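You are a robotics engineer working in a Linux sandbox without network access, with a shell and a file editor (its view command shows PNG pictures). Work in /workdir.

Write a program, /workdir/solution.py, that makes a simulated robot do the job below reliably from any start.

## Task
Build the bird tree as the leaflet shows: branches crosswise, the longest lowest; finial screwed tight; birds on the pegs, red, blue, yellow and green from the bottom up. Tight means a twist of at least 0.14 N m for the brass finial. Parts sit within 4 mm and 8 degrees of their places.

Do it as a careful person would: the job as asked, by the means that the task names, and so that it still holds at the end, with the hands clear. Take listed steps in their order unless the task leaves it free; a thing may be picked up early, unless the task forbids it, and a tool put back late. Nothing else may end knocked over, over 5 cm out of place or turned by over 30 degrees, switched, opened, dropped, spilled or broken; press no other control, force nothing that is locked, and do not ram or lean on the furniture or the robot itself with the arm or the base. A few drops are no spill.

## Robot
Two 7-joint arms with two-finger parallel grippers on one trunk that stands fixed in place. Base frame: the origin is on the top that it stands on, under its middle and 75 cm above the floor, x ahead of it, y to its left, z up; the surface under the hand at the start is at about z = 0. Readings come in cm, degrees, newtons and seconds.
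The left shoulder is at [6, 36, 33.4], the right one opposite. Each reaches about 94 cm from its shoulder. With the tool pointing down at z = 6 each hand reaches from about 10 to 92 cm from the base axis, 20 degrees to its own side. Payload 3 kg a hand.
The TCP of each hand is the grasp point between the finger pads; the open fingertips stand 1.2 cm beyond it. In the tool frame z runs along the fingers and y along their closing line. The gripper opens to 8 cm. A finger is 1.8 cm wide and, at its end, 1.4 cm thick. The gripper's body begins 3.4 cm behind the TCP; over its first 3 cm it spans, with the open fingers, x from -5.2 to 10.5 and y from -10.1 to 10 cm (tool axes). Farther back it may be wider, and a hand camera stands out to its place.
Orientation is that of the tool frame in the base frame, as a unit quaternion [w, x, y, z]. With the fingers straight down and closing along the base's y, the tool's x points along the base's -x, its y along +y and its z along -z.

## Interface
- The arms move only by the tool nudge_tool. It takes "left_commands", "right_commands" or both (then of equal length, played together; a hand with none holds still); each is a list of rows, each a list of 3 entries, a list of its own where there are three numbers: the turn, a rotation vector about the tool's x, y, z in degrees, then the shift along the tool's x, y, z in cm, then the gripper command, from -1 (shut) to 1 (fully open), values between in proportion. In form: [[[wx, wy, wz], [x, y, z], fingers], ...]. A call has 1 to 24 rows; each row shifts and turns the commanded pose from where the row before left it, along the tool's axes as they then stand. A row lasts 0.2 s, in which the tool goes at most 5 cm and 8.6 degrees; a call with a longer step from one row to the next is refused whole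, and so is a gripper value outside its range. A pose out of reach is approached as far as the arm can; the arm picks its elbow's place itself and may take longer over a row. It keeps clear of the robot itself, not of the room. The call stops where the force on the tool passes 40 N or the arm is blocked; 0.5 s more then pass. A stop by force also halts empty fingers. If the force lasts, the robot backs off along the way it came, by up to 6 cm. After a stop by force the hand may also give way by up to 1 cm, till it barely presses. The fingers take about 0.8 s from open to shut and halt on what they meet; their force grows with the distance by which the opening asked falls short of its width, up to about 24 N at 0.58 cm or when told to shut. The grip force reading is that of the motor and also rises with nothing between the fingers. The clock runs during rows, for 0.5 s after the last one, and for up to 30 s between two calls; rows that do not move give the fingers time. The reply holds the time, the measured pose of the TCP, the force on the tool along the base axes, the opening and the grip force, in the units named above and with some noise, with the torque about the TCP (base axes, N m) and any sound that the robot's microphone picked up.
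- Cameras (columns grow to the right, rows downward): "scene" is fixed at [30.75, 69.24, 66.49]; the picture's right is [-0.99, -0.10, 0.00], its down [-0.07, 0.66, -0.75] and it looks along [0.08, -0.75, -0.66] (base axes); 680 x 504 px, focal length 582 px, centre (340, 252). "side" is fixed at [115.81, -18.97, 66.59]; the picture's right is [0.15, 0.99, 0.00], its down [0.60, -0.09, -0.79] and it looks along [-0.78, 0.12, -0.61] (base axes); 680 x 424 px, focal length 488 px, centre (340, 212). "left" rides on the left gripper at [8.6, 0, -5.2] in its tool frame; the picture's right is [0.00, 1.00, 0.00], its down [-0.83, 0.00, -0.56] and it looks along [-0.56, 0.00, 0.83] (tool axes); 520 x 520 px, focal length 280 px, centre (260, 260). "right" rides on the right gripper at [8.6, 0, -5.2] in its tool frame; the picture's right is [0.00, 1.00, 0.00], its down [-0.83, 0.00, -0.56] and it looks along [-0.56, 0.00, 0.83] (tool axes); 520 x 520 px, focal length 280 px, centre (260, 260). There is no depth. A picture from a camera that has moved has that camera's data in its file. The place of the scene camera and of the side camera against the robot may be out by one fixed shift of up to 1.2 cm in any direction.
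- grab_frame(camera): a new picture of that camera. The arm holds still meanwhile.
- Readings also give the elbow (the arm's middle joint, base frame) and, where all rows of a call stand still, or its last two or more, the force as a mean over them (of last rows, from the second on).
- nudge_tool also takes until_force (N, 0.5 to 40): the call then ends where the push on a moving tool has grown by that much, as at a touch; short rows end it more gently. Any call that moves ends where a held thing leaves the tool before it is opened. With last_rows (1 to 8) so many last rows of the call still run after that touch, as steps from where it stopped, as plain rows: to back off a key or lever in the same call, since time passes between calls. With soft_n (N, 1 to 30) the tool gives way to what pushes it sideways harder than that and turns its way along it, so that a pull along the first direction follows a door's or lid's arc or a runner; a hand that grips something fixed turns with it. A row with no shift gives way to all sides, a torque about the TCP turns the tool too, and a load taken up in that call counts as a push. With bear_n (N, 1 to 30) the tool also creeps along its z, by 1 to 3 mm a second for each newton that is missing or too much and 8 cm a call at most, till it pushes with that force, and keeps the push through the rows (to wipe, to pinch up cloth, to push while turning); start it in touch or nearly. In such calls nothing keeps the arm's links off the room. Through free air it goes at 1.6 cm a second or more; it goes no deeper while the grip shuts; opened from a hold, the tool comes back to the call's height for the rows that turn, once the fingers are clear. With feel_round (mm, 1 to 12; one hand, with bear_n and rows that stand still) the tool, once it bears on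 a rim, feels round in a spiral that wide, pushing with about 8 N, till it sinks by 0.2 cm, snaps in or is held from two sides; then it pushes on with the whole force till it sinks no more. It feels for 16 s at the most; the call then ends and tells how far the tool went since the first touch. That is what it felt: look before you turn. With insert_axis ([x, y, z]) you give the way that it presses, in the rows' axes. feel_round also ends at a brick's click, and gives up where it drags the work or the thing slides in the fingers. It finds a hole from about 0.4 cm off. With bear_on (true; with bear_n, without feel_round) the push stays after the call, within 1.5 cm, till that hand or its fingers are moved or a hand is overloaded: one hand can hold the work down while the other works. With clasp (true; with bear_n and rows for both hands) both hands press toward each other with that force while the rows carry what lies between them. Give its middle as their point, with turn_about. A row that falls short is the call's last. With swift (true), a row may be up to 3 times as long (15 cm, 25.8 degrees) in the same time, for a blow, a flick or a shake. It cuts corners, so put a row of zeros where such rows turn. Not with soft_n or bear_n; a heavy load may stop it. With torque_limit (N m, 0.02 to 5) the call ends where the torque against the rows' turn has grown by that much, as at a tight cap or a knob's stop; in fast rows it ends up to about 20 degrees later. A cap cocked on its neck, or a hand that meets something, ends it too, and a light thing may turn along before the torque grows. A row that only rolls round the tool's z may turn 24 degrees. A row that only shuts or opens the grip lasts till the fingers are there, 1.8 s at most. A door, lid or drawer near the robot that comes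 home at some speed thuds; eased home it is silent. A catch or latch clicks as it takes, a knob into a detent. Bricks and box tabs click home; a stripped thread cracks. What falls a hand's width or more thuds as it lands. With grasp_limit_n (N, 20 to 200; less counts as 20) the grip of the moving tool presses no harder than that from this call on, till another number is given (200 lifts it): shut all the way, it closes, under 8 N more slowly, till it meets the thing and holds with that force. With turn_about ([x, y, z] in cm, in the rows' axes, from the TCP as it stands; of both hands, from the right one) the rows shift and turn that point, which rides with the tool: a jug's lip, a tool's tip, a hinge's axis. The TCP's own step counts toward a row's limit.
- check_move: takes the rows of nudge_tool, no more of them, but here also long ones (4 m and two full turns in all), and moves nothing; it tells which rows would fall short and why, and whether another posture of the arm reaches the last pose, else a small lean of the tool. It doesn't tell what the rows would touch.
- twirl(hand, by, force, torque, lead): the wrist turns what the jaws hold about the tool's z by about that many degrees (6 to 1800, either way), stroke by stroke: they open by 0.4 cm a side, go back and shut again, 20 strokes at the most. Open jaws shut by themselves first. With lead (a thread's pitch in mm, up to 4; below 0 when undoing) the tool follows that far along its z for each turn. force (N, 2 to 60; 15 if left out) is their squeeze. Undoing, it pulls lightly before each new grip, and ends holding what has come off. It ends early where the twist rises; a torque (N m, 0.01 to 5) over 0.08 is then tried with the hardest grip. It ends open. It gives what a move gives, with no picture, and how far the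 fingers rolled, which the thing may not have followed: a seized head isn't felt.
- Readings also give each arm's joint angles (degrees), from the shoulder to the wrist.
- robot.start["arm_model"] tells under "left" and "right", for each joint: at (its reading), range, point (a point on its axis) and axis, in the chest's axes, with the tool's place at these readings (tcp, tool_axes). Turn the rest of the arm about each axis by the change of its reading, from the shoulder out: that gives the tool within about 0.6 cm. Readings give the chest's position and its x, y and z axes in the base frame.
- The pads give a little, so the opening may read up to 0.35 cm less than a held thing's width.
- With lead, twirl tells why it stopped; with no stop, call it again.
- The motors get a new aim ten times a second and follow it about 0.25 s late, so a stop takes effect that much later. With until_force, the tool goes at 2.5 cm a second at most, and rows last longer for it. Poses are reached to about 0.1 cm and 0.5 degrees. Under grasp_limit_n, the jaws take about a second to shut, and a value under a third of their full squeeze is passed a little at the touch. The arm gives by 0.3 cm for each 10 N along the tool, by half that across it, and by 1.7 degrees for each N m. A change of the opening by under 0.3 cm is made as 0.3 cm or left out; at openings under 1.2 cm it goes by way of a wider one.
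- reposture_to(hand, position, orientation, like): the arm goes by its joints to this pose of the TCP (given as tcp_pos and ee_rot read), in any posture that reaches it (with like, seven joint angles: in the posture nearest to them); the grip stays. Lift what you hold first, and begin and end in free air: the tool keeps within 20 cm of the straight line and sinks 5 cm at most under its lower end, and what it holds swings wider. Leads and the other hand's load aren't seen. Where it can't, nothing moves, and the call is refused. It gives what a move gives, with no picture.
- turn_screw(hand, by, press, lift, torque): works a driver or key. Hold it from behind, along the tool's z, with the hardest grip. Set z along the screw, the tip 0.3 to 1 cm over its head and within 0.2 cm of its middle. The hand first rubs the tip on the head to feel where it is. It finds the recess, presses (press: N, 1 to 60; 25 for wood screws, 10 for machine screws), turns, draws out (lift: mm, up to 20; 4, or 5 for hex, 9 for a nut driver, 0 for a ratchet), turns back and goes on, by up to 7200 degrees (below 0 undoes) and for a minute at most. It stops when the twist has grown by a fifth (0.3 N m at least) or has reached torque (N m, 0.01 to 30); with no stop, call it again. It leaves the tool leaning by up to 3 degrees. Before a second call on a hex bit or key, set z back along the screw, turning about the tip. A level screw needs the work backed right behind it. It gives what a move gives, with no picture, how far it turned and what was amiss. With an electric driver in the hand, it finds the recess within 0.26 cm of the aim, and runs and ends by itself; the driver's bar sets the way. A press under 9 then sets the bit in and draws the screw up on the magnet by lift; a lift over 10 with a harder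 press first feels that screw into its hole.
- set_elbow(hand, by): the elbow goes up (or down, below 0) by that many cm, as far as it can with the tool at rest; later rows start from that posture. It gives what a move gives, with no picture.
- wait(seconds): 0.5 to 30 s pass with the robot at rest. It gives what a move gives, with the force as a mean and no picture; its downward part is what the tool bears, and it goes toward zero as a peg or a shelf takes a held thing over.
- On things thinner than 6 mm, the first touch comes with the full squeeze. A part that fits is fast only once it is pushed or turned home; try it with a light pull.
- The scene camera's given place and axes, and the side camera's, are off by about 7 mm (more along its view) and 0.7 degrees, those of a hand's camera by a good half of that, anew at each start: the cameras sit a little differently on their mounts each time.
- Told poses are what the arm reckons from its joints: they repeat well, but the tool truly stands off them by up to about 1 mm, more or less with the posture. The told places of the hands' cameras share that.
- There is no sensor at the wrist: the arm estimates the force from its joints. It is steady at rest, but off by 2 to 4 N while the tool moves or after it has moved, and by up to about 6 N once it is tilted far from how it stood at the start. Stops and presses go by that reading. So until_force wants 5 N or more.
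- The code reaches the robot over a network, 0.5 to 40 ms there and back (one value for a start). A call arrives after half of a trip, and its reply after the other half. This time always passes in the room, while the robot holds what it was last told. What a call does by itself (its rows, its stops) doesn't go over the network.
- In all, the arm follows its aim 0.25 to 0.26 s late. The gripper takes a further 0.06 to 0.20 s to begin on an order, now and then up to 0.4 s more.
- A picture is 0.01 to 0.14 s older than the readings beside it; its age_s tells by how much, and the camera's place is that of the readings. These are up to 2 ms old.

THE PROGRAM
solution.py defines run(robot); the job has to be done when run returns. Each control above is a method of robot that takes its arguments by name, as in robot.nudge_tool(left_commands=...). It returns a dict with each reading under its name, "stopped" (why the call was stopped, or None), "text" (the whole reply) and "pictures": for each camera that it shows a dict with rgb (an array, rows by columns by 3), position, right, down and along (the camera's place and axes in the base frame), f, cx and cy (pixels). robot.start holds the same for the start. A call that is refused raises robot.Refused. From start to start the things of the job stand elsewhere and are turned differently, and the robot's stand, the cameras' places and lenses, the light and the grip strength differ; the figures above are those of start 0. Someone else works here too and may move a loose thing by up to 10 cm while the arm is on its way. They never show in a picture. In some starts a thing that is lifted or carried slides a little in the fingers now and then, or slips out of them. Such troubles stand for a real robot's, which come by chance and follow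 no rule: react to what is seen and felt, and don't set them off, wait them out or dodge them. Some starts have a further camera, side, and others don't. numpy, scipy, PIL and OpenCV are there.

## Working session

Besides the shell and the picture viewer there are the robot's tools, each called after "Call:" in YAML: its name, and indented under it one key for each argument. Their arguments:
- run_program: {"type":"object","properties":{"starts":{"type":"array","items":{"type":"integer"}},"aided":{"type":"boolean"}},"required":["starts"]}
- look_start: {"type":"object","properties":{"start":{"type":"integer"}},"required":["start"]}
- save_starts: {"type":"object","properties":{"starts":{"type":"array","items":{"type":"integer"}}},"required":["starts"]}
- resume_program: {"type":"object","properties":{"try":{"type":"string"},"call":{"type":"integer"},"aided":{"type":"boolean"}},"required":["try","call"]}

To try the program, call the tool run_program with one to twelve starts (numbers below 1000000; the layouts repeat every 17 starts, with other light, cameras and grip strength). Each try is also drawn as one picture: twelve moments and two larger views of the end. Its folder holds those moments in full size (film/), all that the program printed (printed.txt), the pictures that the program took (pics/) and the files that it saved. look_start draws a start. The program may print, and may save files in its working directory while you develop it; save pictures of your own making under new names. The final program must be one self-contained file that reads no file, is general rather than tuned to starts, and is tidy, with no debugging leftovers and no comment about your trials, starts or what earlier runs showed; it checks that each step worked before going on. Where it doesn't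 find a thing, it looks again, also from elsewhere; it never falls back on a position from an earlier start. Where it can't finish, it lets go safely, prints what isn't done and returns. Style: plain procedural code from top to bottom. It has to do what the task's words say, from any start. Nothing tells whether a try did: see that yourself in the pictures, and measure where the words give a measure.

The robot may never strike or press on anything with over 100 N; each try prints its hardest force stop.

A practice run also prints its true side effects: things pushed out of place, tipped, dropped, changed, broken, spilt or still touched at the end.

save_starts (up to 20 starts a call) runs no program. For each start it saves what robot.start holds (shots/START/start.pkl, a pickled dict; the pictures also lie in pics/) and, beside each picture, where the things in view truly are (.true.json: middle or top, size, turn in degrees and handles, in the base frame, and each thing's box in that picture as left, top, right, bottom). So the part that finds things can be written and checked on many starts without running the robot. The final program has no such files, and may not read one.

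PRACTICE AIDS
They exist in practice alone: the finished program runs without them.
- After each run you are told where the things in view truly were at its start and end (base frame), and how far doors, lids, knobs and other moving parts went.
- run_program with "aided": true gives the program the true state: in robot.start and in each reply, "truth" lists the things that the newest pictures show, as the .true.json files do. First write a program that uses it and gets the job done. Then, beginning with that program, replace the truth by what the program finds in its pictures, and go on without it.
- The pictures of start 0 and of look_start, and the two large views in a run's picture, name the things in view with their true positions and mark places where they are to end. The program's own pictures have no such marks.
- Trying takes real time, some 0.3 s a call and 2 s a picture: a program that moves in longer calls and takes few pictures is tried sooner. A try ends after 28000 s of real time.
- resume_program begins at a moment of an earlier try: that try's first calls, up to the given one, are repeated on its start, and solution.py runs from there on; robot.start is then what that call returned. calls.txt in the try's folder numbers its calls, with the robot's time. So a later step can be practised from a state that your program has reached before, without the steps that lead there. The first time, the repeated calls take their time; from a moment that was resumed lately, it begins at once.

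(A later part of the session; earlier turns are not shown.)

```bash
cd /workdir; cat src/i_act.py
```

```text
# ---------------------------------------------------------------- keeping track of the parts

GOOD_MATCH, FAIR_MATCH, POOR_MATCH, NO_MATCH = 0.68, 0.55, 0.42, 0.33


def shows(part, pose, view):
    """Whether a picture has a clear sight of a part's middle."""
    middle = centre_of(part.shape, pose)[None]
    seen = apply(inv(eye_of(view)), middle)
    hidden = any(crossing(seen, np.zeros(3), box_planes(box))[1][0] for box in covers_for(part, pose)(view))
    return not hidden and pick_pixels(view.free, project(view, middle))[0]


def lose(part, place):
    part.hand, part.pose, part.built, part.last_place = None, None, False, place


def refit(part, views):
    """Fits a loose part anew to close pictures; it counts as lost if it is not there any more."""
    place, heading = centre_of(part.shape, part.pose), long_axis(part, part.pose)[0]
    fit = settled(part, part.pose, views)
    for enough, lifted in ((GOOD_MATCH, False), (FAIR_MATCH + 0.05, True)):
        if fit[1] < enough:
            fit = max(fit, fit_at(part, place, heading, views, lifted), key=lambda fit: fit[1])
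    part.pose = fit[0]
    if fit[1] < FAIR_MATCH:
        lose(part, place)


def notice_changes(place, views):
    """Fits those loose parts near a place anew that the pictures do not show just where they were."""
    for part in job.parts:
        pose = part.pose
        if pose is not None and not part.built and norm((centre_of(part.shape, pose) - place)[:2]) < 16:
            clear = [view for view in views if shows(part, pose, view)]
            cover = colour_cover(part.shape.pieces[:1], pose[None], clear, part.kind)[0]
            if len(clear) > 1 and cover < 0.7:
                refit(part, clear)
                if part.pose is None and cover > 0.25:
                    part.pose = pose


def search(part):
    """Looks for a lost part: first where it was last, then all over the table, then from in between.

    Meanwhile the arms keep off its seat, where it may have stuck.
    """
    job.unseen = [box for seat in seats(part)[0][:2] for box in part_boxes(part, seat)]
    make_room(job.moving)
    around = floor_grid(np.array([-6.0, 6]), np.array([-6.0, 6]), 0).reshape(-1, 3) + part.last_place * (1, 1, 0)
    views = []
    for spots in (list(around), table_spots((-9, 11), (-36, -18, 0, 18, 36)),
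                  table_spots((-20, 1, 18), (-48, -27, -9, 9, 27, 48))):
        views += views_of_table(spots, 28)
        notice_changes(part.last_place, views[:len(around)])
        find_parts(views, FAIR_MATCH, lifts=(0, 1.2))
        if part.pose is not None:
            job.unseen = []
            return
    raise Failure("the %s was not found" % part.name)


def is_held(part):
    return job.now[part.hand + "_width"] > 0.6 * part.width


def check_hold(part):
    if not is_held(part):
        lose(part, tool_pose(part.hand)[:3, 3])
        raise Setback("it slipped out of the fingers")


def fit_held(part, start, views, spread):
    """A held part's pose in the hand, fitted from a guess on, with its match and how swollen it looks."""
    covers = covers_for(part, views[0].tool @ start)
    pivot = shift(*centre_of(part.shape, start) * (part.shape.outline[0] == 0))

    def posed(numbers):
        return pivot @ nudge(numbers[:6] * spread[:6]) @ inv(pivot) @ start

    def swelling(numbers):
        return (part.swelling or 0) + numbers[6] * spread[6]

    def placing(numbers, view):
        return inv(eye_of(view)) @ view.tool @ posed(numbers) @ swell(part.shape, swelling(numbers))

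    numbers, quality = fit_edges(part.shape, placing, 7, views, part.kind, covers)
    return posed(numbers), quality, swelling(numbers)


def fit_in_hand(part, views):
    """Fits a held part to its hand's pictures; it stays near where it was unless it has plainly slid or turned."""
    check_hold(part)
    swelling = 1.0 if part.swelling is None else 0.3
    narrow, wide = (0.07, 0.05, 0.07, 1.2, 1.5, 2, swelling), (0.4, 0.08, 0.4, 3, 8, 5, 0.3)
    pose, quality, swelling = fit_held(part, part.in_hand, views, narrow)
    pivot, down = shift(*centre_of(part.shape, pose) * (part.shape.outline[0] == 0)), -views[0].tool[2, :3] * (1, 0, 1)
    starts = [pose, moved(pose, down), *(pivot @ turn("y", angle) @ inv(pivot) @ pose for angle in (-14, 14))]
    other = max((fit_held(part, start, views, wide) for start in starts), key=lambda fit: fit[1])[0]
    other, better, _ = fit_held(part, other, views, (0.2, 0.05, 0.2, 1.2, 3, 2, 0.3))
    if better > quality + 0.06:
        pose, quality = other, better
    elif part.swelling is None:
        part.swelling = swelling
    if part.kind == "stem":
        pose = pose @ turn("z", (heading_of(pose[1]) + 45) % 90 - 45)  # The flat pads square it up.
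    part.in_hand = pose
    return quality


def fit_mate(part, views):
    """Fits the thing that a part is to go on to the pictures of the hand that brings it."""
    mate = mate_of(part)
    tilt = 3.0 if sum(other.built for other in job.parts if other.kind == part.kind) == 1 else 1.0
    spread = {None: (0.1, 0.1, 0.05, 0, 0, 0.3), "stem": (0.15, 0.15, 0.07, 0.8, 0.8, 2),
              "branch": (0.15, 0.15, 0.12, 0.5, tilt, 2.5)}
    pose, quality = fit_pose(mate.shape, mate.seat, views, spread[mate.kind], mate.kind, covers_for(mate, mate.seat))
    if quality > POOR_MATCH:
        mate.pose = pose
    return quality


# ---------------------------------------------------------------- taking hold and letting go

PAD_GIVE = 0.12


def move(hand, goal, pace=4.0):
    stopped = slide(hand, goal, pace)
    if stopped:
        raise Setback(stopped)


def feel_to(hand, goal, pace, force):
    """Moves toward a pose till something is touched; tells how far short of it that was."""
    stopped = slide(hand, goal, pace, until_force=force)
    if stopped and "left the tool" in stopped:
        raise Setback(stopped)
    return norm(goal[:3, 3] - tool_pose(hand)[:3, 3]) if stopped else 0.0


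def withdraw(hand, distance):
    """Takes hand and arm away from what they are close to: upward or backward, or aside if that is much freer."""
    job.moving, tool = hand, job.aim[hand]
    ways = [up * np.array([0, 0, 1]) - (1 - up) * tool[:3, 2] for up in (1, 0.5, 0)]
    ways += [(job.site @ turn("z", angle))[:3, 0] + (0, 0, rise) for angle in range(0, 360, 45) for rise in (0, 0.5, 2)]
    paths = np.array([[moved(tool, way / norm(way) * distance * k / 6) for k in range(1, 7)] for way in ways])
    cost = np.exp(-4 * room_around(hand, paths.reshape(-1, 4, 4))).reshape(len(ways), -1).sum(1)
    cost[3:] = 2 * cost[3:] + 0.01
    move(hand, paths[cost.argmin(), -1], 1.5)


def make_room(hand):
    if room_around(hand, job.aim[hand][None])[0] < 1.8:
        withdraw(hand, 4)


def views_beside(hand, tool, back):
    """Pictures from either side, some way behind a pose that the tool is to reach."""
    park(HANDS[hand == "left"])
    steps, cloud, boxes = sidesteps(back), carried_cloud(hand), obstacles(hand)
    for side, more in product((0, 1), (1.5, 2.1)):
        wider = list(steps)
        wider[side] = sidesteps(back)[side] * np.array([1, more, 1])
        roomy = not job.due.cramped and least_gap(tool[None] @ shift(*wider[side]), cloud, boxes)[0] > 0.9
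        if roomy and np.isfinite(best_postures(hand, tool[None], 0.3, wider)[1][0]):
            steps = wider
    go_to(hand, tool, steps)
    first = look(hand)
    move(hand, tool @ shift(*steps[1]))
    return [first, look(hand)]


def widest_opening(hand, part, tool, width):
    """How far the jaws can open round a part without touching anything else."""
    more = np.array([0, 0.3, 0.6, 0.9, 1.2])
    room = room_for(hand, part, np.array([tool] * len(more)), width + more, [(0, 0, 0), (0, 0, -2), (0, 0, -4)])
    return width + JAW_ROOM + more[room > 0.7 * min(room[0], 0.4)].max(initial=0)


def push_aside(part):
    """Pushes a part toward the open with the shut fingers, if there is room for that."""
    hand, start, end = choose_push(part)
    if hand is not None:
        set_opening(hand, 0)
        go_to(hand, start, [(0, 0, -LOOK_BACK), (inv(start) @ end)[:3, 3]])
        if feel_to(hand, start, 0.5, 7) < 0.35:
            feel_to(hand, end, 0.4, 7)
            part.pose = moved(part.pose, (job.aim[hand] - start)[:3, 3])
        withdraw(hand, AIM_BACK)


def pick_up(part):
    """Chooses a grasp, looks at the part from just behind it, takes it and lifts it."""
    hand, grasp = choose_grasp(part, HANDS)
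    if hand is None:
        part.misses += 1
        if part.misses > 1:
            push_aside(part)
        job.failed = []
        lose(part, centre_of(part.shape, part.pose))
        raise Setback("there is no room to take it")
    tool = part.pose @ grasp.taken
    set_opening(hand, widest_opening(hand, part, tool, grasp.width))
    views = views_beside(hand, tool, LOOK_BACK)
    refit(part, views)
    notice_changes(tool[:3, 3], views)
    find_parts(views, GOOD_MATCH)
    if part.pose is None:
        raise Setback("it is not where it was")
    _, grasp = choose_grasp(part, [hand], like=tool)
    if grasp is None:
        raise Setback("it lies otherwise than it did")
    tool = part.pose @ grasp.taken
    job.tried, opening = (hand, tool), widest_opening(hand, part, tool, grasp.width)
    if abs(opening - job.now[hand + "_width"]) > 0.25:
        set_opening(hand, opening)
    move(hand, tool @ shift(z=1 - LOOK_BACK))
    if feel_to(hand, tool, 0.5, 7) > 0.35:
        raise Setback("the hand met something on its way")
    reached = tool_pose(hand)
    width = set_opening(hand, 0) + PAD_GIVE
    if abs(width - grasp.width) > min(0.35, 0.55 * grasp.width):
        set_opening(hand, opening)
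        raise Setback("the jaws closed to %.1f cm instead of %.1f cm" % (width, grasp.width))
    part.hand, part.width, part.in_hand = hand, grasp.width, inv(grasp.held)
    part.swelling, part.misses, part.cramped = None, 0, False
    part.in_hand[[0, 2], 3] += (inv(reached) @ tool)[[0, 2], 3]
    withdraw(hand, 3)
    fit_in_hand(part, [look(hand)])


def let_go(part, back):
    """Opens the jaws and backs off."""
    hand, tool = part.hand, job.aim[part.hand]
    set_opening(hand, widest_opening(hand, part, tool, part.width))
    part.hand, part.pose = None, tool @ part.in_hand
    move(hand, tool @ shift(z=-back), 1.0)


def is_upturned(part):
    """Whether a branch is held from below."""
    return part.kind == "branch" and part.in_hand[2, 2] > 0.5


def hand_over(part):
    """Passes an upturned branch to the other hand, which takes it from the side of its pegs."""
    giver, taker = part.hand, HANDS[part.hand == "left"]
    giving, end, hold = choose_meeting(part)
    set_opening(taker, 4.5)
    go_to(taker, giving @ part.in_hand @ hold, [(0, 0, -APART), (0, 0, 0)])
    travel(giver, giving, end)
    fit_in_hand(part, [look(giver)])
    taking = giving @ part.in_hand @ hold
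    move(taker, taking @ shift(z=-4))
    if feel_to(taker, taking, 0.5, 7) > 0.35 or abs(set_opening(taker, 0) + PAD_GIVE - 1.8) > 0.35:
        set_opening(taker, 4.5)
        move(taker, taking @ shift(z=-APART))
        raise Setback("the other hand did not get hold of it")
    set_opening(giver, 4.5)
    part.hand, part.width, part.in_hand, part.swelling = taker, 1.8, inv(hold), None
    move(giver, giving @ shift(z=-APART), 2)
    park(giver)
    fit_in_hand(part, [look(taker)])


def put_down(part):
    """Puts a held part on a free spot of the board, upright if the grasp allows."""
    hand, (tool, upright) = part.hand, choose_stopover(part)
    if tool is None:
        raise Setback("there is no room to put it down")
    go_to(hand, tool, [(0, 0, -4)])
    move(hand, tool @ shift(z=-1.5))
    check_hold(part)
    feel_to(hand, tool, 0.25, 5)
    let_go(part, LOOK_BACK)
    if upright:
        part.pose = shift(*part.pose[:2, 3], BOARD_TOP) @ turn("z", heading_of(part.pose[:, 0]))


# ---------------------------------------------------------------- putting a part in its place

THREAD_PITCH, LEAST_TURNS, MOST_TURNS, AMPLE_TWIST, ENOUGH_TWIST = 1.0, 4.5, 8.5, 0.2, 0.17
LOW_HOLD, ASKEW = 1.5, 5.5


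def choose_seat(part, like=None):
    """The best seat for a held part and the height above it to let go at, or None. With like, one near that seat."""
    poses, entry = seats(part)
    cost, drop = (values[0] for values in mount_costs(part.hand, part, inv(part.in_hand)[None], np.array([part.width])))
    if like is not None:
        at_hand = can_slide_to(part.hand, raised(poses @ inv(part.in_hand), poses[0], entry))
        cost[~(at_hand & resembles(like, poses, 2))] = np.inf
    return (poses[cost.argmin()], drop[cost.argmin()]) if np.isfinite(cost.min()) else (None, None)


def height_above(part, seat, axis):
    return ((tool_pose(part.hand) @ part.in_hand - seat)[:3, 3]) @ axis[:3, 2]


def has_turned(part, view):
    """Whether a held part has plainly given way in the fingers; only then is its new place noted."""
    before = part.in_hand
    quality = fit_in_hand(part, [view])
    twist = rotation_between(before, part.in_hand)[:2 if part.kind in ROUND_KINDS else 3]
    slid = norm(centre_of(part.shape, part.in_hand) - centre_of(part.shape, before))
    if quality > 0.45 and (norm(twist) > 9 or slid > 0.55):
        return True
    part.in_hand = before
    return False


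def branch_sag(bird, seat, view):
    """How far a lowered bird has pushed its branch down, which it does when it misses the peg."""
    branch = mate_of(bird)
    perch, covers = inv(branch.pose) @ seat, covers_for(branch, branch.pose)
    level = fit_pose(branch.shape, branch.pose, [view], (0.05, 0.05, 0.03, 0.3, 3, 0.7), "branch", covers)
    tipped = branch.pose @ turn("y", np.degrees(PEG_HEIGHT / perch[0, 3]))
    pushed = fit_pose(branch.shape, tipped, [view], (0.05, 0.05, 0.03, 0.3, 0.7, 0.7), "branch", covers)
    pose = pushed[0] if pushed[1] > max(level[1] + 0.06, POOR_MATCH) else level[0]
    return (seat - pose @ perch)[2, 3]


def trial_seats(part, seat):
    """A seat, then ever farther places on a spiral round it.

    For the close-fitting stem the spiral is finer and drawn out along the fingers, and it is also turned a little.
    A bird gets one trial for each look, since a miss shifts its branch.
    """
    if part.kind == "stem":
        spacing, count, twist = (0.07, 0.036, 0), 36, 1.3
    else:
        spacing, count, twist = (0.09, 0.09, 0), 1 if part.kind in BIRD_COLOURS else 12, 0
    axes = turn("z", heading_of((seat @ inv(part.in_hand))[:, 2]))[:3, :3]
    offsets = [axes @ (turn("z", 137.5 * k)[:3, 0] * spacing) * np.sqrt(k) for k in range(count)]
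    return [moved(seat, offset) @ turn("z", twist * ((k + 1) % 3 - 1)) for k, offset in enumerate(offsets)]


def thread_on(part, seat, drop):
    """Lowers a held part onto its mate, and tries again close by when it meets a rim."""
    hand, (poses, entry) = part.hand, seats(part)
    axis = poses[0]
    engaged = entry - {"stem": 0.6, "spacer": 1.3, "branch": 1.3, "finial": -0.1}.get(part.kind, 0.5)
    for trial in trial_seats(part, seat):
        aim = trial @ inv(part.in_hand)
        move(hand, raised(aim, axis, entry + 0.4), 1.0)
        feel_to(hand, raised(aim, axis, max(drop, engaged - 0.5, 0.05)), 0.15, 5)
        if height_above(part, seat, axis) < engaged:
            view = look(hand)
            if has_turned(part, view):
                break
            if part.kind not in BIRD_COLOURS or branch_sag(part, seat, view) < 0.6 + 0.1 * part.misses:
                if drop < engaged - 0.5:
                    feel_to(hand, raised(aim, axis, drop), 0.3, 8)
                return
        move(hand, raised(aim, axis, entry + 0.4), 1.0)
    move(hand, raised(aim, axis, entry + HOVER), 1.0)
    part.misses += 1
    raise Setback("it would not go on")


def twirl(hand, by, **options):
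    """Turns the finial along its thread; tells how far, and why that ended early, if so."""
    reply = call("twirl", hand=hand, by=by, force=20, lead=np.sign(by) * THREAD_PITCH, **options)
    job.aim[hand], job.grip[hand] = tool_pose(hand), job.now[hand + "_width"] / 4 - 1
    return reply.get("fingers rolled", 0), reply["stopped"] or ""


def reach_round(part):
    """Brings the open jaws low round the finial on the stem, where they have the best hold."""
    hand, seat = part.hand, seats(part)[0][0]
    set_opening(hand, part.width + 1.4)
    feel_to(hand, raised(job.aim[hand], seat, LOW_HOLD - (inv(seat) @ job.aim[hand])[2, 3]), 0.3, 5)


def screw_tight(part):
    """Turns the finial till it is tight after enough turns; tells whether that was felt.

    Where it binds early it is backed off and started again. Jaws that keep sliding round it ask for less twist.
    """
    hand, turned = part.hand, 0
    for _ in range(10):
        if abs(job.now[hand + "_width"] - part.width) > 0.4:
            reach_round(part)
        rolled, stopped = twirl(hand, 720, torque=AMPLE_TWIST if turned < 360 * MOST_TURNS else ENOUGH_TWIST)
        turned += rolled
        if rolled < 45 or "shut on nothing" not in stopped:  # Else the jaws may only have slid off it.
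            check_hold(part)
        if "rose to the torque" in stopped and turned > 360 * LEAST_TURNS:
            return True
        if stopped and rolled < 45:
            twirl(hand, -min(turned + 90, 1800))
            turned = 0
    return False


def pose_on_seat(part, views):
    """The pose in which some pictures show a part on its seat, or None if they do not."""
    fit_mate(part, views)
    seat = mate_of(part).pose @ inv(mate_of(part).seat) @ part.seat
    spread, covers = (0.15, 0.15, 0.25, 2, 2, 0 if part.kind in ROUND_KINDS else 4), covers_for(part, seat)
    pose, quality = fit_pose(part.shape, seat, views, spread, part.kind, covers)
    for twist in (-18, 18, -36, 36) * (part.kind in BIRD_COLOURS):
        other, better = fit_pose(part.shape, seat @ turn("z", twist), views, spread, part.kind, covers)
        if better > quality + 0.05:
            pose, quality = other, better
    off = norm(centre_of(part.shape, pose) - centre_of(part.shape, seat))
    return pose if quality > POOR_MATCH and off < 0.45 and norm(rotation_between(seat, pose)[:2]) < 8 else None


def find_on_seat(part, hand):
    """Looks at a part's seat from one side after another till it is seen there; gives the pose that it has."""
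    part.pose, part.built = part.seat, True
    middle, headings = centre_of(part.shape, part.seat), range(0, 360, 30)
    poses = np.vstack([view_poses(middle, 20, headings, (-60, -45)), view_poses(middle, 27, headings, (-50, -25))])
    extra, views = np.repeat([0.0, 3.0], len(poses) // 2), []
    for hand in [hand] * 4 + [HANDS[hand == "left"]] * 3:
        view = look_from(hand, poses, extra)
        if view is not None:
            views.append(view)
            extra += np.where(norm(rotation_between(view.tool, poses), axis=1) < 40, np.inf, 0)
            pose = pose_on_seat(part, views[-2:]) if len(views) > 1 else None
            if pose is not None:
                return pose
    lose(part, part.seat[:3, 3])
    raise Setback("it is not seen in its place")


def twist_of(pose):
    """How far a bird is turned off the way in which it should look."""
    return heading_of((inv(job.site) @ pose)[:, 0])


def straighten(bird, pose):
    """Takes hold of a bird on its peg and turns it till it looks ahead."""
    grasps = grasps_of(bird)[grasps_of(bird).cost < SHALLOW]
    peg = norm((seats(bird)[0] - pose)[:, :3, 3], axis=1).argmin()
    cost = np.array([mount_costs(hand, bird, grasps.held, grasps.width)[0][:, peg] + grasps.cost for hand in HANDS])
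    if np.isinf(cost.min()):
        raise Setback("there is no room to turn it")
    hand, grasp = HANDS[cost.min(1).argmin()], grasps[cost.min(0).argmin()]
    set_opening(hand, widest_opening(hand, bird, pose @ grasp.held, grasp.width))
    pose = pose_on_seat(bird, views_beside(hand, pose @ grasp.held, AIM_BACK))
    if pose is None:
        raise Setback("it is not seen well enough to turn it")
    if abs(twist_of(pose)) > ASKEW / 2:
        move(hand, pose @ grasp.held @ shift(z=-AIM_BACK))
        if feel_to(hand, pose @ grasp.held, 0.3, 5) > 0.35:
            raise Setback("the hand met something on its way")
        set_opening(hand, 0)
        bird.hand, bird.width, bird.in_hand = hand, grasp.width, inv(grasp.held)
        try:
            move(hand, pose @ turn("z", -twist_of(pose)) @ grasp.held)
        finally:
            let_go(bird, AIM_BACK)


def confirm(part):
    """Makes sure that a part is in its place; a bird that sits askew on its peg is turned."""
    for tries_left in (2, 1, 0):
        pose = find_on_seat(part, job.moving)
        if part.kind not in BIRD_COLOURS:
            return
        part.amiss = abs(twist_of(pose)) > ASKEW
        if not part.amiss or not tries_left:
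            return
        try:
            straighten(part, pose)
        except Setback as trouble:
            print("%s: %s" % (part.name, trouble))
            make_room(job.moving)


def mount(part):
    """Puts a held part in its place; false if it is not held in a way that allows that."""
    hand = part.hand
    seat, drop = choose_seat(part)
    if seat is None or part.misses > 1:
        return False
    poses, entry = seats(part)
    views = views_beside(hand, raised(seat @ inv(part.in_hand), poses[0], entry + HOVER), AIM_BACK)
    if fit_in_hand(part, views) < NO_MATCH:
        return False
    fit_mate(part, views)
    seat, drop = choose_seat(part, like=seat)
    if seat is None:
        raise Setback("it cannot go on as it is held")
    hover = raised(seat @ inv(part.in_hand), poses[0], entry + HOVER)
    move(hand, hover @ shift(z=-AIM_BACK))
    try:
        move(hand, hover, 1.5)
        thread_on(part, seat, -0.3 if part.kind == "stem" else drop)
    except Setback:
        if part.hand is None or is_held(part):  # What slips out here may well have dropped into its place.
            raise
    if part.kind == "finial":
        part.amiss = not screw_tight(part)
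    if part.kind in ("stem", *ROUND_KINDS):
        seat = seats(part)[0][0]
    part.seat = mate_of(part).seat @ inv(mate_of(part).pose) @ seat
    try:
        let_go(part, AIM_BACK)
    except Setback:
        part.pose = part.seat
        withdraw(hand, AIM_BACK)
    confirm(part)
    return True


# ---------------------------------------------------------------- the job

def held_part():
    return next((part for part in job.parts if part.hand is not None), None)


def recover(part):
    """After a setback: notes a lost part and takes the hand out of any tight spot."""
    hand = job.moving
    try:
        if held_part() is not None:
            check_hold(held_part())
    except Setback:
        set_opening(hand, 4)
    if part.pose is not None and job.tried:
        job.failed.append(job.tried)
    make_room(hand)


def install(part):
    """Works on a part till it is seen in its place."""
    job.due, job.worked_out, job.failed, troubled = part, {}, [], False
    for _ in range(22):
        try:
            if troubled:
                recover(part)
            troubled = False
            if held_part() is None:
                if part.pose is None:
                    search(part)
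                pick_up(next_to_take(part))
            if is_upturned(held_part()):
                hand_over(held_part())
            elif part.hand is not None and mount(part):
                return
            put_down(held_part())
        except Setback as trouble:
            print("%s: %s" % (part.name, trouble))
            troubled = True
    raise Failure("the %s could not be put on" % part.name)


def prepare():
    views = get_bearings()
    job.parts = kit()
    find_parts(views, 0.5)
    job.unseen = []


def take_awkward_first(part):
    """Of the loose parts that are just like one, lets the one that leans most be the next."""
    alike = [other for other in job.parts if other.kind == part.kind and other.shape is part.shape and not other.built]
    other = max(alike, key=lambda other: -1 if other.pose is None else lean_of(other.pose) // 15)
    part.pose, other.pose = other.pose, part.pose


def look_over():
    """Looks at every bird again; one that has come off no longer counts as built."""
    for part in job.parts:
        if part.kind in BIRD_COLOURS:
            try:
                confirm(part)
            except Setback as trouble:
                print("%s: %s" % (part.name, trouble))


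def build():
    for _ in range(3):
        for part in job.parts:
            if not part.built:
                take_awkward_first(part)
                install(part)
        look_over()
        if all(part.built for part in job.parts):
            return


def clear_away(hand):
    """Sets down what a hand still holds, if need be right below it, and takes the arm to its rest."""
    for part in [part for part in job.parts if part.hand == hand]:
        try:
            put_down(part)
        except Setback:
            slide(hand, shift(z=-job.aim[hand][2, 3]) @ job.aim[hand], 0.5, until_force=5)
            set_opening(hand, part.width + 1.5)
            part.hand, part.pose = None, job.aim[hand] @ part.in_hand
            withdraw(hand, LOOK_BACK)
    park(hand)


def run(robot):
    wake_up(robot)
    try:
        prepare()
        build()
    except (Setback, Failure) as trouble:
        print("Giving up: %s." % trouble)
    for hand in sorted(HANDS, key=lambda hand: hand != job.moving):
        try:
            clear_away(hand)
        except Setback as trouble:
            print("The %s arm stays where it is: %s." % (hand, trouble))
    missing = [part.name for part in job.parts if not part.built or part.amiss] if job.parts else ["the whole tree"]
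    print("Not done: %s." % ", ".join(missing) if missing else "The bird tree is built.")
```

```bash
cd /workdir; cat src/c_arm.py
```

```text
# ---------------------------------------------------------------- the robot's body

CAMERA_MOUNT = shift(8.64, 0, -5.2) @ turn("y", -34.2) @ turn("z", 90)
EASY_POSTURE = np.array([0, 10, 0, 110, 0, 65, -45.0])
POSTURE_WEIGHTS = np.array([0.2, 0.2, 1.0, 0.1, 0.4, 0.2, 0.1])
ARM_RADII = np.array([7.5, 8.5, 7, 7, 4.5, 4.5, 6.5, 6, 6, 5.5, 6.5])


def tool_pose(hand):
    w, x, y, z = job.now[hand + "_ee_rot"]
    return shift(*job.now[hand + "_tcp_pos"]) @ spin(Rotation.from_quat([x, y, z, w]).as_rotvec(degrees=True))


def posture(hand):
    return np.array(job.now[hand + "_joint angles"], float)


def finger_boxes(opening):
    near = opening / 2
    return [block((-0.9, near, -1.2), (0.9, near + 1.4, 1.2), turn("z", side)) for side in (0, 180)] + \
           [block((-1.05, near + 0.4, -3.6), (1.05, near + 2.7, -1.2), turn("z", side)) for side in (0, 180)]


def hand_boxes(hand):
    """The gripper's body with its camera and the wrist's last link, in the tool frame."""
    return [block((-2.0, -10.2, -11.5), (2.0, 10.2, -3.4)),
            block((-5.2, -1.7, -8.2), (-2.0, 1.7, -4.4)),
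            block((-1.4, -1.4, -2.8), (1.4, 1.4, 0.1), CAMERA_MOUNT),
            block((0, -0.6, -0.6), (6.5, 0.6, 0.6), shift(2, 0, -9.7) @ turn("y", -26)),
            block((-3.2, -3.5, -10.5), (3.2, 3.5, -8.5)),
            block((-4.4, -4.4, -16), (4.4, 10, -10.4), turn("z", 0 if hand == "left" else 180))]


def finger_points(opening):
    return np.vstack([skin(box, 0.4) for box in finger_boxes(opening)])


def body_points(hand):
    return np.vstack([skin(box, 1.0 if k == 5 else 0.65) for k, box in enumerate(hand_boxes(hand))])


def arm_axes(hand, postures):
    """Points on the joint axes, their directions and the tool's pose, for many postures."""
    model = job.robot.start["arm_model"][hand]
    frame = np.tile(job.chest, (len(postures), 1, 1))
    points, axes = [], []
    for point, axis, change in zip(np.array(model["point"]), np.array(model["axis"]), (postures - model["at"]).T):
        points.append(frame[:, :3, :3] @ point + frame[:, :3, 3])
        axes.append(frame[:, :3, :3] @ axis)
        step = np.tile(np.eye(4), (len(postures), 1, 1))
        step[:, :3, :3] = Rotation.from_rotvec(np.outer(change, axis), degrees=True).as_matrix()
        step[:, :3, 3] = point - step[:, :3, :3] @ point
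        frame = frame @ step
    tool = shift(*model["tcp"])
    tool[:3, :3] = np.transpose(model["tool_axes"])
    return np.stack(points, 1), np.stack(axes, 1), frame @ tool


def arm_balls(hand, postures):
    """Centres of the balls that cover an arm from the upper arm to the wrist, and the tool's pose.

    The arms mirror each other, so the strut of each forearm passes its wrist on the inner side.
    """
    points, axes, tool = arm_axes(hand, postures)
    upper, elbow, wrist = points[:, 2], points[:, 3], points[:, 4]
    back = axes[:, 4] * np.sign(((elbow - wrist) * axes[:, 4]).sum(1, keepdims=True))
    strut = wrist + (-7.5 if hand == "left" else 7.5) * axes[:, 5]
    behind = tool[:, :3, 3] - 19.5 * tool[:, :3, 2]
    centres = [upper, elbow, wrist + 32 * back, wrist + 23 * back, strut + 16 * back, strut + 8 * back,
               strut, wrist, (wrist + behind) / 2, behind, behind - 5 * tool[:, :3, 2]]
    return np.stack(centres, 1), tool


def solve_arm(hand, goals, postures, relax=False):
    """Postures that reach the goals, from given ones on, and their ease: 1 is ample, below 0 is out of reach.

    Ease runs out at full stretch, at a joint's end, as the wrist folds back, and as the shoulder nears the leaflet.
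    """
    low, high = np.transpose(job.robot.start["arm_model"][hand]["range"])
    postures = np.array(postures, float)
    rounds = 45 if relax else 14
    for count in range(rounds):
        points, axes, tool = arm_axes(hand, postures)
        twist = np.radians(np.einsum("nij,nj->ni", tool[:, :3, :3], rotation_between(tool, goals)))
        error = np.hstack([(goals[:, :3, 3] - tool[:, :3, 3]) / 30, twist])
        jacobian = np.concatenate([np.cross(axes, tool[:, None, :3, 3] - points) / 30, axes], 2)
        undo = jacobian @ inv(np.swapaxes(jacobian, 1, 2) @ jacobian + 0.003 * np.eye(6))
        step = np.degrees(np.einsum("nij,nj->ni", undo, error))
        if relax and count < rounds - 10:
            pull = 0.3 * POSTURE_WEIGHTS * (EASY_POSTURE - postures)
            pull += np.maximum(low + 28 - postures, 0) - np.maximum(postures - high + 28, 0)
            step += pull - np.einsum("nij,nkj,nk->ni", undo, jacobian, pull)
        postures += step * np.minimum(1, 25 / (np.abs(step).max(1, keepdims=True) + 1e-9))
        if relax:
            postures[:, 6] = (postures[:, 6] - EASY_POSTURE[6] + 180) % 360 - 180 + EASY_POSTURE[6]
        postures[:, :6] = np.clip(postures[:, :6], low[:6], high[:6])
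    bulge = points[:, 1] + (7 if hand == "left" else -7) * axes[:, 1] - (0, 0, 6)
    ease = np.min([(np.linalg.svd(jacobian, compute_uv=False)[:, -1] - 0.08) / 0.08,
                   (np.minimum(postures - low, high - postures).min(1) - 2) / 10,
                   (135 - np.abs(postures[:, 4]) + 2 * postures[:, 5]) / 30, gaps(bulge, job.leaflet) - 4], 0)
    return postures, np.where(norm(error, axis=1) < 0.004, ease, -1)


def best_postures(hand, goals, least_ease=0.5, steps=()):
    """For each goal an easy, free posture near the present one, and its cost (infinite if there is none).

    From that posture the tool can also make some steps along its own axes.
    """
    now = posture(hand)
    seeds = np.array([now, EASY_POSTURE, EASY_POSTURE + (0, 0, 0, 0, 80, 0, 0), EASY_POSTURE - (0, 0, 0, 0, 80, 0, 0)])
    repeated = np.repeat(goals, len(seeds), 0)
    postures, ease = solve_arm(hand, repeated, np.tile(seeds, (len(goals), 1)), relax=True)
    good = (ease > least_ease) & (arm_gap(hand, postures) > 1 + 2 * least_ease)
    for step in steps:
        if good.any():
            stepped, stepped_ease = solve_arm(hand, repeated[good] @ shift(*step), postures[good])
            ease[good] = np.minimum(ease[good], stepped_ease)
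            good[good] = (stepped_ease > least_ease) & (arm_gap(hand, stepped) > 1 + least_ease)
    cost = np.sqrt(((postures - EASY_POSTURE) ** 2) @ POSTURE_WEIGHTS) / 60 + np.abs(postures - now).max(1) / 200
    cost = np.where(good, cost + 3 * np.maximum(1 - ease, 0), np.inf).reshape(len(goals), -1)
    return postures.reshape(len(goals), -1, 7)[np.arange(len(goals)), cost.argmin(1)], cost.min(1)


def can_slide_to(hand, tools):
    """Whether an arm gets to each of some poses near by without taking up another posture."""
    return solve_arm(hand, tools, np.tile(posture(hand), (len(tools), 1)))[1] > 0.1


# ---------------------------------------------------------------- what is in the way

def obstacles(hand, without=None):
    """All that a hand must keep clear of: first the ground, then the robot, the leaflet and the parts.

    A hand that waits for its turn will find the other arm at rest.
    """
    other = HANDS[hand == "left"]
    centres, tool = arm_balls(other, (posture(other) if hand == job.moving else job.rest[other])[None])
    boxes = job.ground + job.fixed + job.unseen + job.leaflet
    boxes += [ball(centre, radius + 1) for centre, radius in zip(centres[0], ARM_RADII)]
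    boxes += [(tool[0] @ frame, half, 1.0) for frame, half, _ in hand_boxes(other) + finger_boxes(8)]
    for part in job.parts:
        if part.pose is not None and part.hand != hand and part is not without:
            boxes += part_boxes(part, tool[0] @ part.in_hand if part.hand else part.pose)
    return boxes


def clustered(points):
    """Points in equally long groups that each lie close together, with the groups' centres and radii."""
    cell = np.unique(np.floor(points / 3.5), axis=0, return_inverse=True)[1].ravel()
    groups = [points[cell == k] for k in range(cell.max() + 1)]
    groups = np.array([np.resize(group[first:first + 24], (24, 3))
                       for group in groups for first in range(0, len(group), 24)])
    centres = (groups.min(1) + groups.max(1)) / 2
    return groups, centres, norm(groups - centres[:, None], axis=2).max(1)


def least_gap(poses, cloud, boxes):
    """For each pose, the least distance from a clustered cloud that rides on it to some boxes, 3 at most."""
    groups, centres, radii = cloud
    least, placed, middle = np.full(len(poses), 3.0), apply(poses, centres), centres.mean(0)
    reach, middles = (norm(centres - middle, axis=1) + radii).max(), apply(poses, middle[None])[:, 0]
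    for box in boxes:
        near = np.flatnonzero((gaps(middles, [box]) - reach < least) & (least > -0.3))
        if len(near):
            gap = gaps(placed[near], [box])
            least[near] = np.minimum(least[near], (gap + radii).min(1))
            pose, group = np.nonzero((gap - radii < least[near, None]) & (least[near, None] > -0.3))
            np.minimum.at(least, near[pose], gaps(apply(poses[near[pose]], groups[group]), [box]).min(1))
    return least


def arm_gap(hand, postures):
    return (gaps(arm_balls(hand, postures)[0], obstacles(hand)) - ARM_RADII).min(1)


def carried_cloud(hand):
    """The hand as it is, with what it holds, as points in the tool frame."""
    points = [job.body[hand][0].reshape(-1, 3), finger_points(job.now[hand + "_width"])]
    for part in job.parts:
        if part.hand == hand:
            points += [skin(box, 0.8) for box in part_boxes(part, part.in_hand)]
    return clustered(np.unique(np.vstack(points), axis=0))


def room_around(hand, tools):
    """The room that a hand, its load and its arm have at some poses near by; below zero out of reach."""
    postures, ease = solve_arm(hand, tools, np.tile(posture(hand), (len(tools), 1)))
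    room = np.minimum(least_gap(tools, carried_cloud(hand), obstacles(hand)), arm_gap(hand, postures))
    return np.where(ease > -0.5, room, -1)


# ---------------------------------------------------------------- moving

def call(control, **arguments):
    try:
        reply = getattr(job.robot, control)(**arguments)
    except job.robot.Refused as refusal:
        raise Setback("the robot refused: %s" % refusal) from refusal
    job.now = {**job.now, **reply}
    return reply


def slide(hand, goal, pace=4.0, **options):
    """Moves the tool straight to a pose, by at most pace cm a row; tells why it stopped early, if so."""
    tool = job.aim[hand]
    way, twist = goal[:3, 3] - tool[:3, 3], rotation_between(tool, goal)
    count = int(max(1, np.ceil(norm(way) / pace), np.ceil(norm(twist) / 7)))
    rows = []
    for _ in range(count):
        rows.append([(twist / count).tolist(), (way @ tool[:3, :3] / count).tolist(), job.grip[hand]])
        tool = tool @ spin(twist / count)
    rows.append([[0, 0, 0], [0, 0, 0], job.grip[hand]])
    for first in range(0, count, 24):
        reply = call("nudge_tool", **{hand + "_commands": rows[first:first + 24]}, **options)
        job.aim[hand] = tool_pose(hand)
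        if reply["stopped"]:
            return reply["stopped"]
        if "out of reach" in reply["text"]:
            raise Setback("the %s arm fell short" % hand)
    job.aim[hand] = goal
    return None


def set_opening(hand, opening):
    job.grip[hand] = float(np.clip(opening / 4 - 1, -1, 1))
    call("nudge_tool", **{hand + "_commands": [[[0, 0, 0], [0, 0, 0], job.grip[hand]]]})
    return job.now[hand + "_width"]


def leg_is_free(hand, start, end, cloud, boxes, margin):
    """Whether the straight way between two postures keeps a margin; it may begin and end closer to things."""
    tools = arm_axes(hand, np.linspace(start, end, 9))[2]
    length = norm(np.diff(apply(tools, cloud[1]), axis=0), axis=2).max(1).sum()
    count = int(length / 1.5) + 3
    centres, tools = arm_balls(hand, np.linspace(start, end, count))
    line = np.linspace(tools[0, :3, 3], tools[-1, :3, 3], count)
    if norm(tools[:, :3, 3] - line, axis=1).max() > 17 or tools[:, 2, 3].min() < line[:, 2].min() - 3.5:
        return False
    gap = np.minimum(least_gap(tools, cloud, boxes), (gaps(centres, boxes) - ARM_RADII).min(1))
    gone = np.linspace(0, length, count)
    wanted = np.minimum(gap[0] - 0.15 + 0.12 * gone, gap[-1] - 0.15 + 0.12 * gone[::-1])
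    return (gap >= np.minimum(wanted, margin)).all()


def detours(hand, start):
    """A posture and others above, behind and beside it, through which a way may lead."""
    tool = arm_axes(hand, start[None])[2][0]
    home = job.chest[:3, 3] + job.robot.start["arm_model"][hand]["point"][0] - tool[:3, 3]
    home *= (1, 1, 0) / norm(home[:2])
    offsets = [(0, 0, rise) - back * tool[:3, 2] + inward * home
               for rise, back, inward in [(5, 0, 0), (0, 7, 0), (11, 0, 0), (8, 8, 0), (18, 0, 0), (18, 0, 10),
                                          (26, 0, 5), (34, 0, 12), (22, 0, -10)]]
    offsets += [(job.site @ turn("z", angle))[:3, 0] * 7 + (0, 0, 1) for angle in range(0, 360, 45)]
    postures, ease = solve_arm(hand, np.array([moved(tool, offset) for offset in offsets]), [start] * len(offsets))
    return np.vstack([start, postures[ease > 0.2]])


def find_way(hand, start, end, margin):
    """The shortest free chain of postures between two, or None."""
    cloud, boxes = carried_cloud(hand), obstacles(hand)
    stops = np.vstack([job.rest[hand], *(detours(hand, around) for around in (start, end, (start + end) / 2))])
    roomy = np.minimum(least_gap(arm_axes(hand, stops)[2], cloud, boxes), arm_gap(hand, stops)) > 1
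    stops = np.vstack([start, end, stops[roomy]])
    lengths, free = np.abs(stops[:, None] - stops).max(2) + 10, np.eye(len(stops), dtype=bool)
    while True:
        onward = dijkstra(lengths, indices=1, return_predecessors=True)[1]
        if onward[0] < 0:
            return None
        chain = [0]
        while chain[-1] != 1:
            chain.append(onward[chain[-1]])
        for a, b in zip(chain, chain[1:]):
            free[a, b] = free[a, b] or leg_is_free(hand, stops[a], stops[b], cloud, boxes, margin)
            if not free[a, b]:
                lengths[a, b] = lengths[b, a] = np.inf
                break
        else:
            return stops[chain[1:]]


def reposture(hand, pose, like):
    """Takes the arm by its joints to a pose; false if the robot refuses."""
    x, y, z, w = Rotation.from_matrix(pose[:3, :3]).as_quat()
    try:
        stopped = call("reposture_to", hand=hand, position=pose[:3, 3].tolist(), orientation=[w, x, y, z],
                       like=like.tolist())["stopped"]
    except Setback:
        return False
    job.aim[hand] = tool_pose(hand) if stopped else pose
    if stopped:
        raise Setback(stopped)
    return True


def strides(hand, stop):
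    """Postures on the straight way to one, closer together near things, since over a long leg the arm may stray."""
    postures = np.linspace(posture(hand), stop, 41)
    points = apply(arm_axes(hand, postures)[2], carried_cloud(hand)[1])
    longest = np.maximum(2.5 * gaps(points[1:], obstacles(hand)).min(1), 12)
    share = np.cumsum(norm(np.diff(points, axis=0), axis=2).max(1) / longest)
    return postures[1 + np.searchsorted(share, np.linspace(0, share[-1], int(share[-1]) + 2)[1:-1])]


def go_part_way(hand, stop):
    """Where the robot refuses a leg to a posture: goes half of it, or else straightens the wrist, or goes a little."""
    start, cloud, boxes = posture(hand), carried_cloud(hand), obstacles(hand)
    straightened = np.where(np.arange(7) == 5, EASY_POSTURE, start)
    vias = [(start + stop) / 2, start + (stop - start) / 5]
    if all(leg_is_free(hand, *leg, cloud, boxes, 0.9) for leg in ((start, straightened), (straightened, stop))):
        vias.insert(1, straightened)
    return any(reposture(hand, arm_axes(hand, via[None])[2][0], via) for via in vias if np.abs(via - start).max() > 10)


def travel(hand, goal, end):
    """Takes the arm through free air to a pose, which it reaches in a given posture."""
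    job.moving = hand
    for margin in (1.8, 0.9):
        way = find_way(hand, posture(hand), end, margin)
        if way is not None:
            break
    else:
        raise Setback("no free way for the %s arm" % hand)
    for stop, pose in zip(way, [*arm_axes(hand, way)[2][:-1], goal]):
        for via in strides(hand, stop):
            reposture(hand, arm_axes(hand, via[None])[2][0], via)
        refusals = 0
        while not reposture(hand, pose, stop):
            refusals += 1
            if refusals > 4 or not go_part_way(hand, stop):
                raise Setback("the %s arm refused a move" % hand)


def go_to(hand, pose, steps):
    """Takes the tool to the first of some steps off a pose, in a posture from which it can slide to all of them."""
    park(HANDS[hand == "left"])
    job.tried, goal = (hand, pose), pose @ shift(*steps[0])
    end, cost = best_postures(hand, pose[None], 0, steps)
    if np.isinf(cost[0]):
        raise Setback("it is out of the %s arm's reach" % hand)
    travel(hand, goal, solve_arm(hand, goal[None], end)[0][0])


def rest_pose(hand):
    return shift(38, 42 if hand == "left" else -42, 44) @ pointing(0)


def park(hand):
    if np.abs(posture(hand) - job.rest[hand]).max() > 8:
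        travel(hand, rest_pose(hand), job.rest[hand])


def wake_up(robot):
    vars(job).clear()
    job.robot, job.now = robot, dict(robot.start)
    job.parts, job.leaflet, job.unseen, job.failed, job.moving, job.tried = [], [], [], [], None, None
    job.chest = shift(*robot.start["chest position"])
    job.chest[:3, :3] = np.transpose(robot.start["chest axes"])
    job.aim = {hand: tool_pose(hand) for hand in HANDS}
    job.grip = {hand: job.now[hand + "_width"] / 4 - 1 for hand in HANDS}
    job.lens, job.cast = {hand: np.eye(4) for hand in HANDS}, {}
    job.body = {hand: clustered(body_points(hand)) for hand in HANDS}
    job.rest = {hand: solve_arm(hand, rest_pose(hand)[None], [EASY_POSTURE], relax=True)[0][0] for hand in HANDS}
    job.ground = [block((-200, -200, -50), (200, 200, 0))]
    job.fixed = [block((-8, -4, -5), (4, 4, 120), rounding=3), block((-6, -6, -5), (6, 6, 11), rounding=5),
                 block((-14, -3.2, 7), (8, 3.2, 12.5))]
    for side in (-36, 36):
        job.fixed += [block((-10, side - 9, -9), (14, side + 9, 30), rounding=8), ball((6, side, 33), 12)]
```

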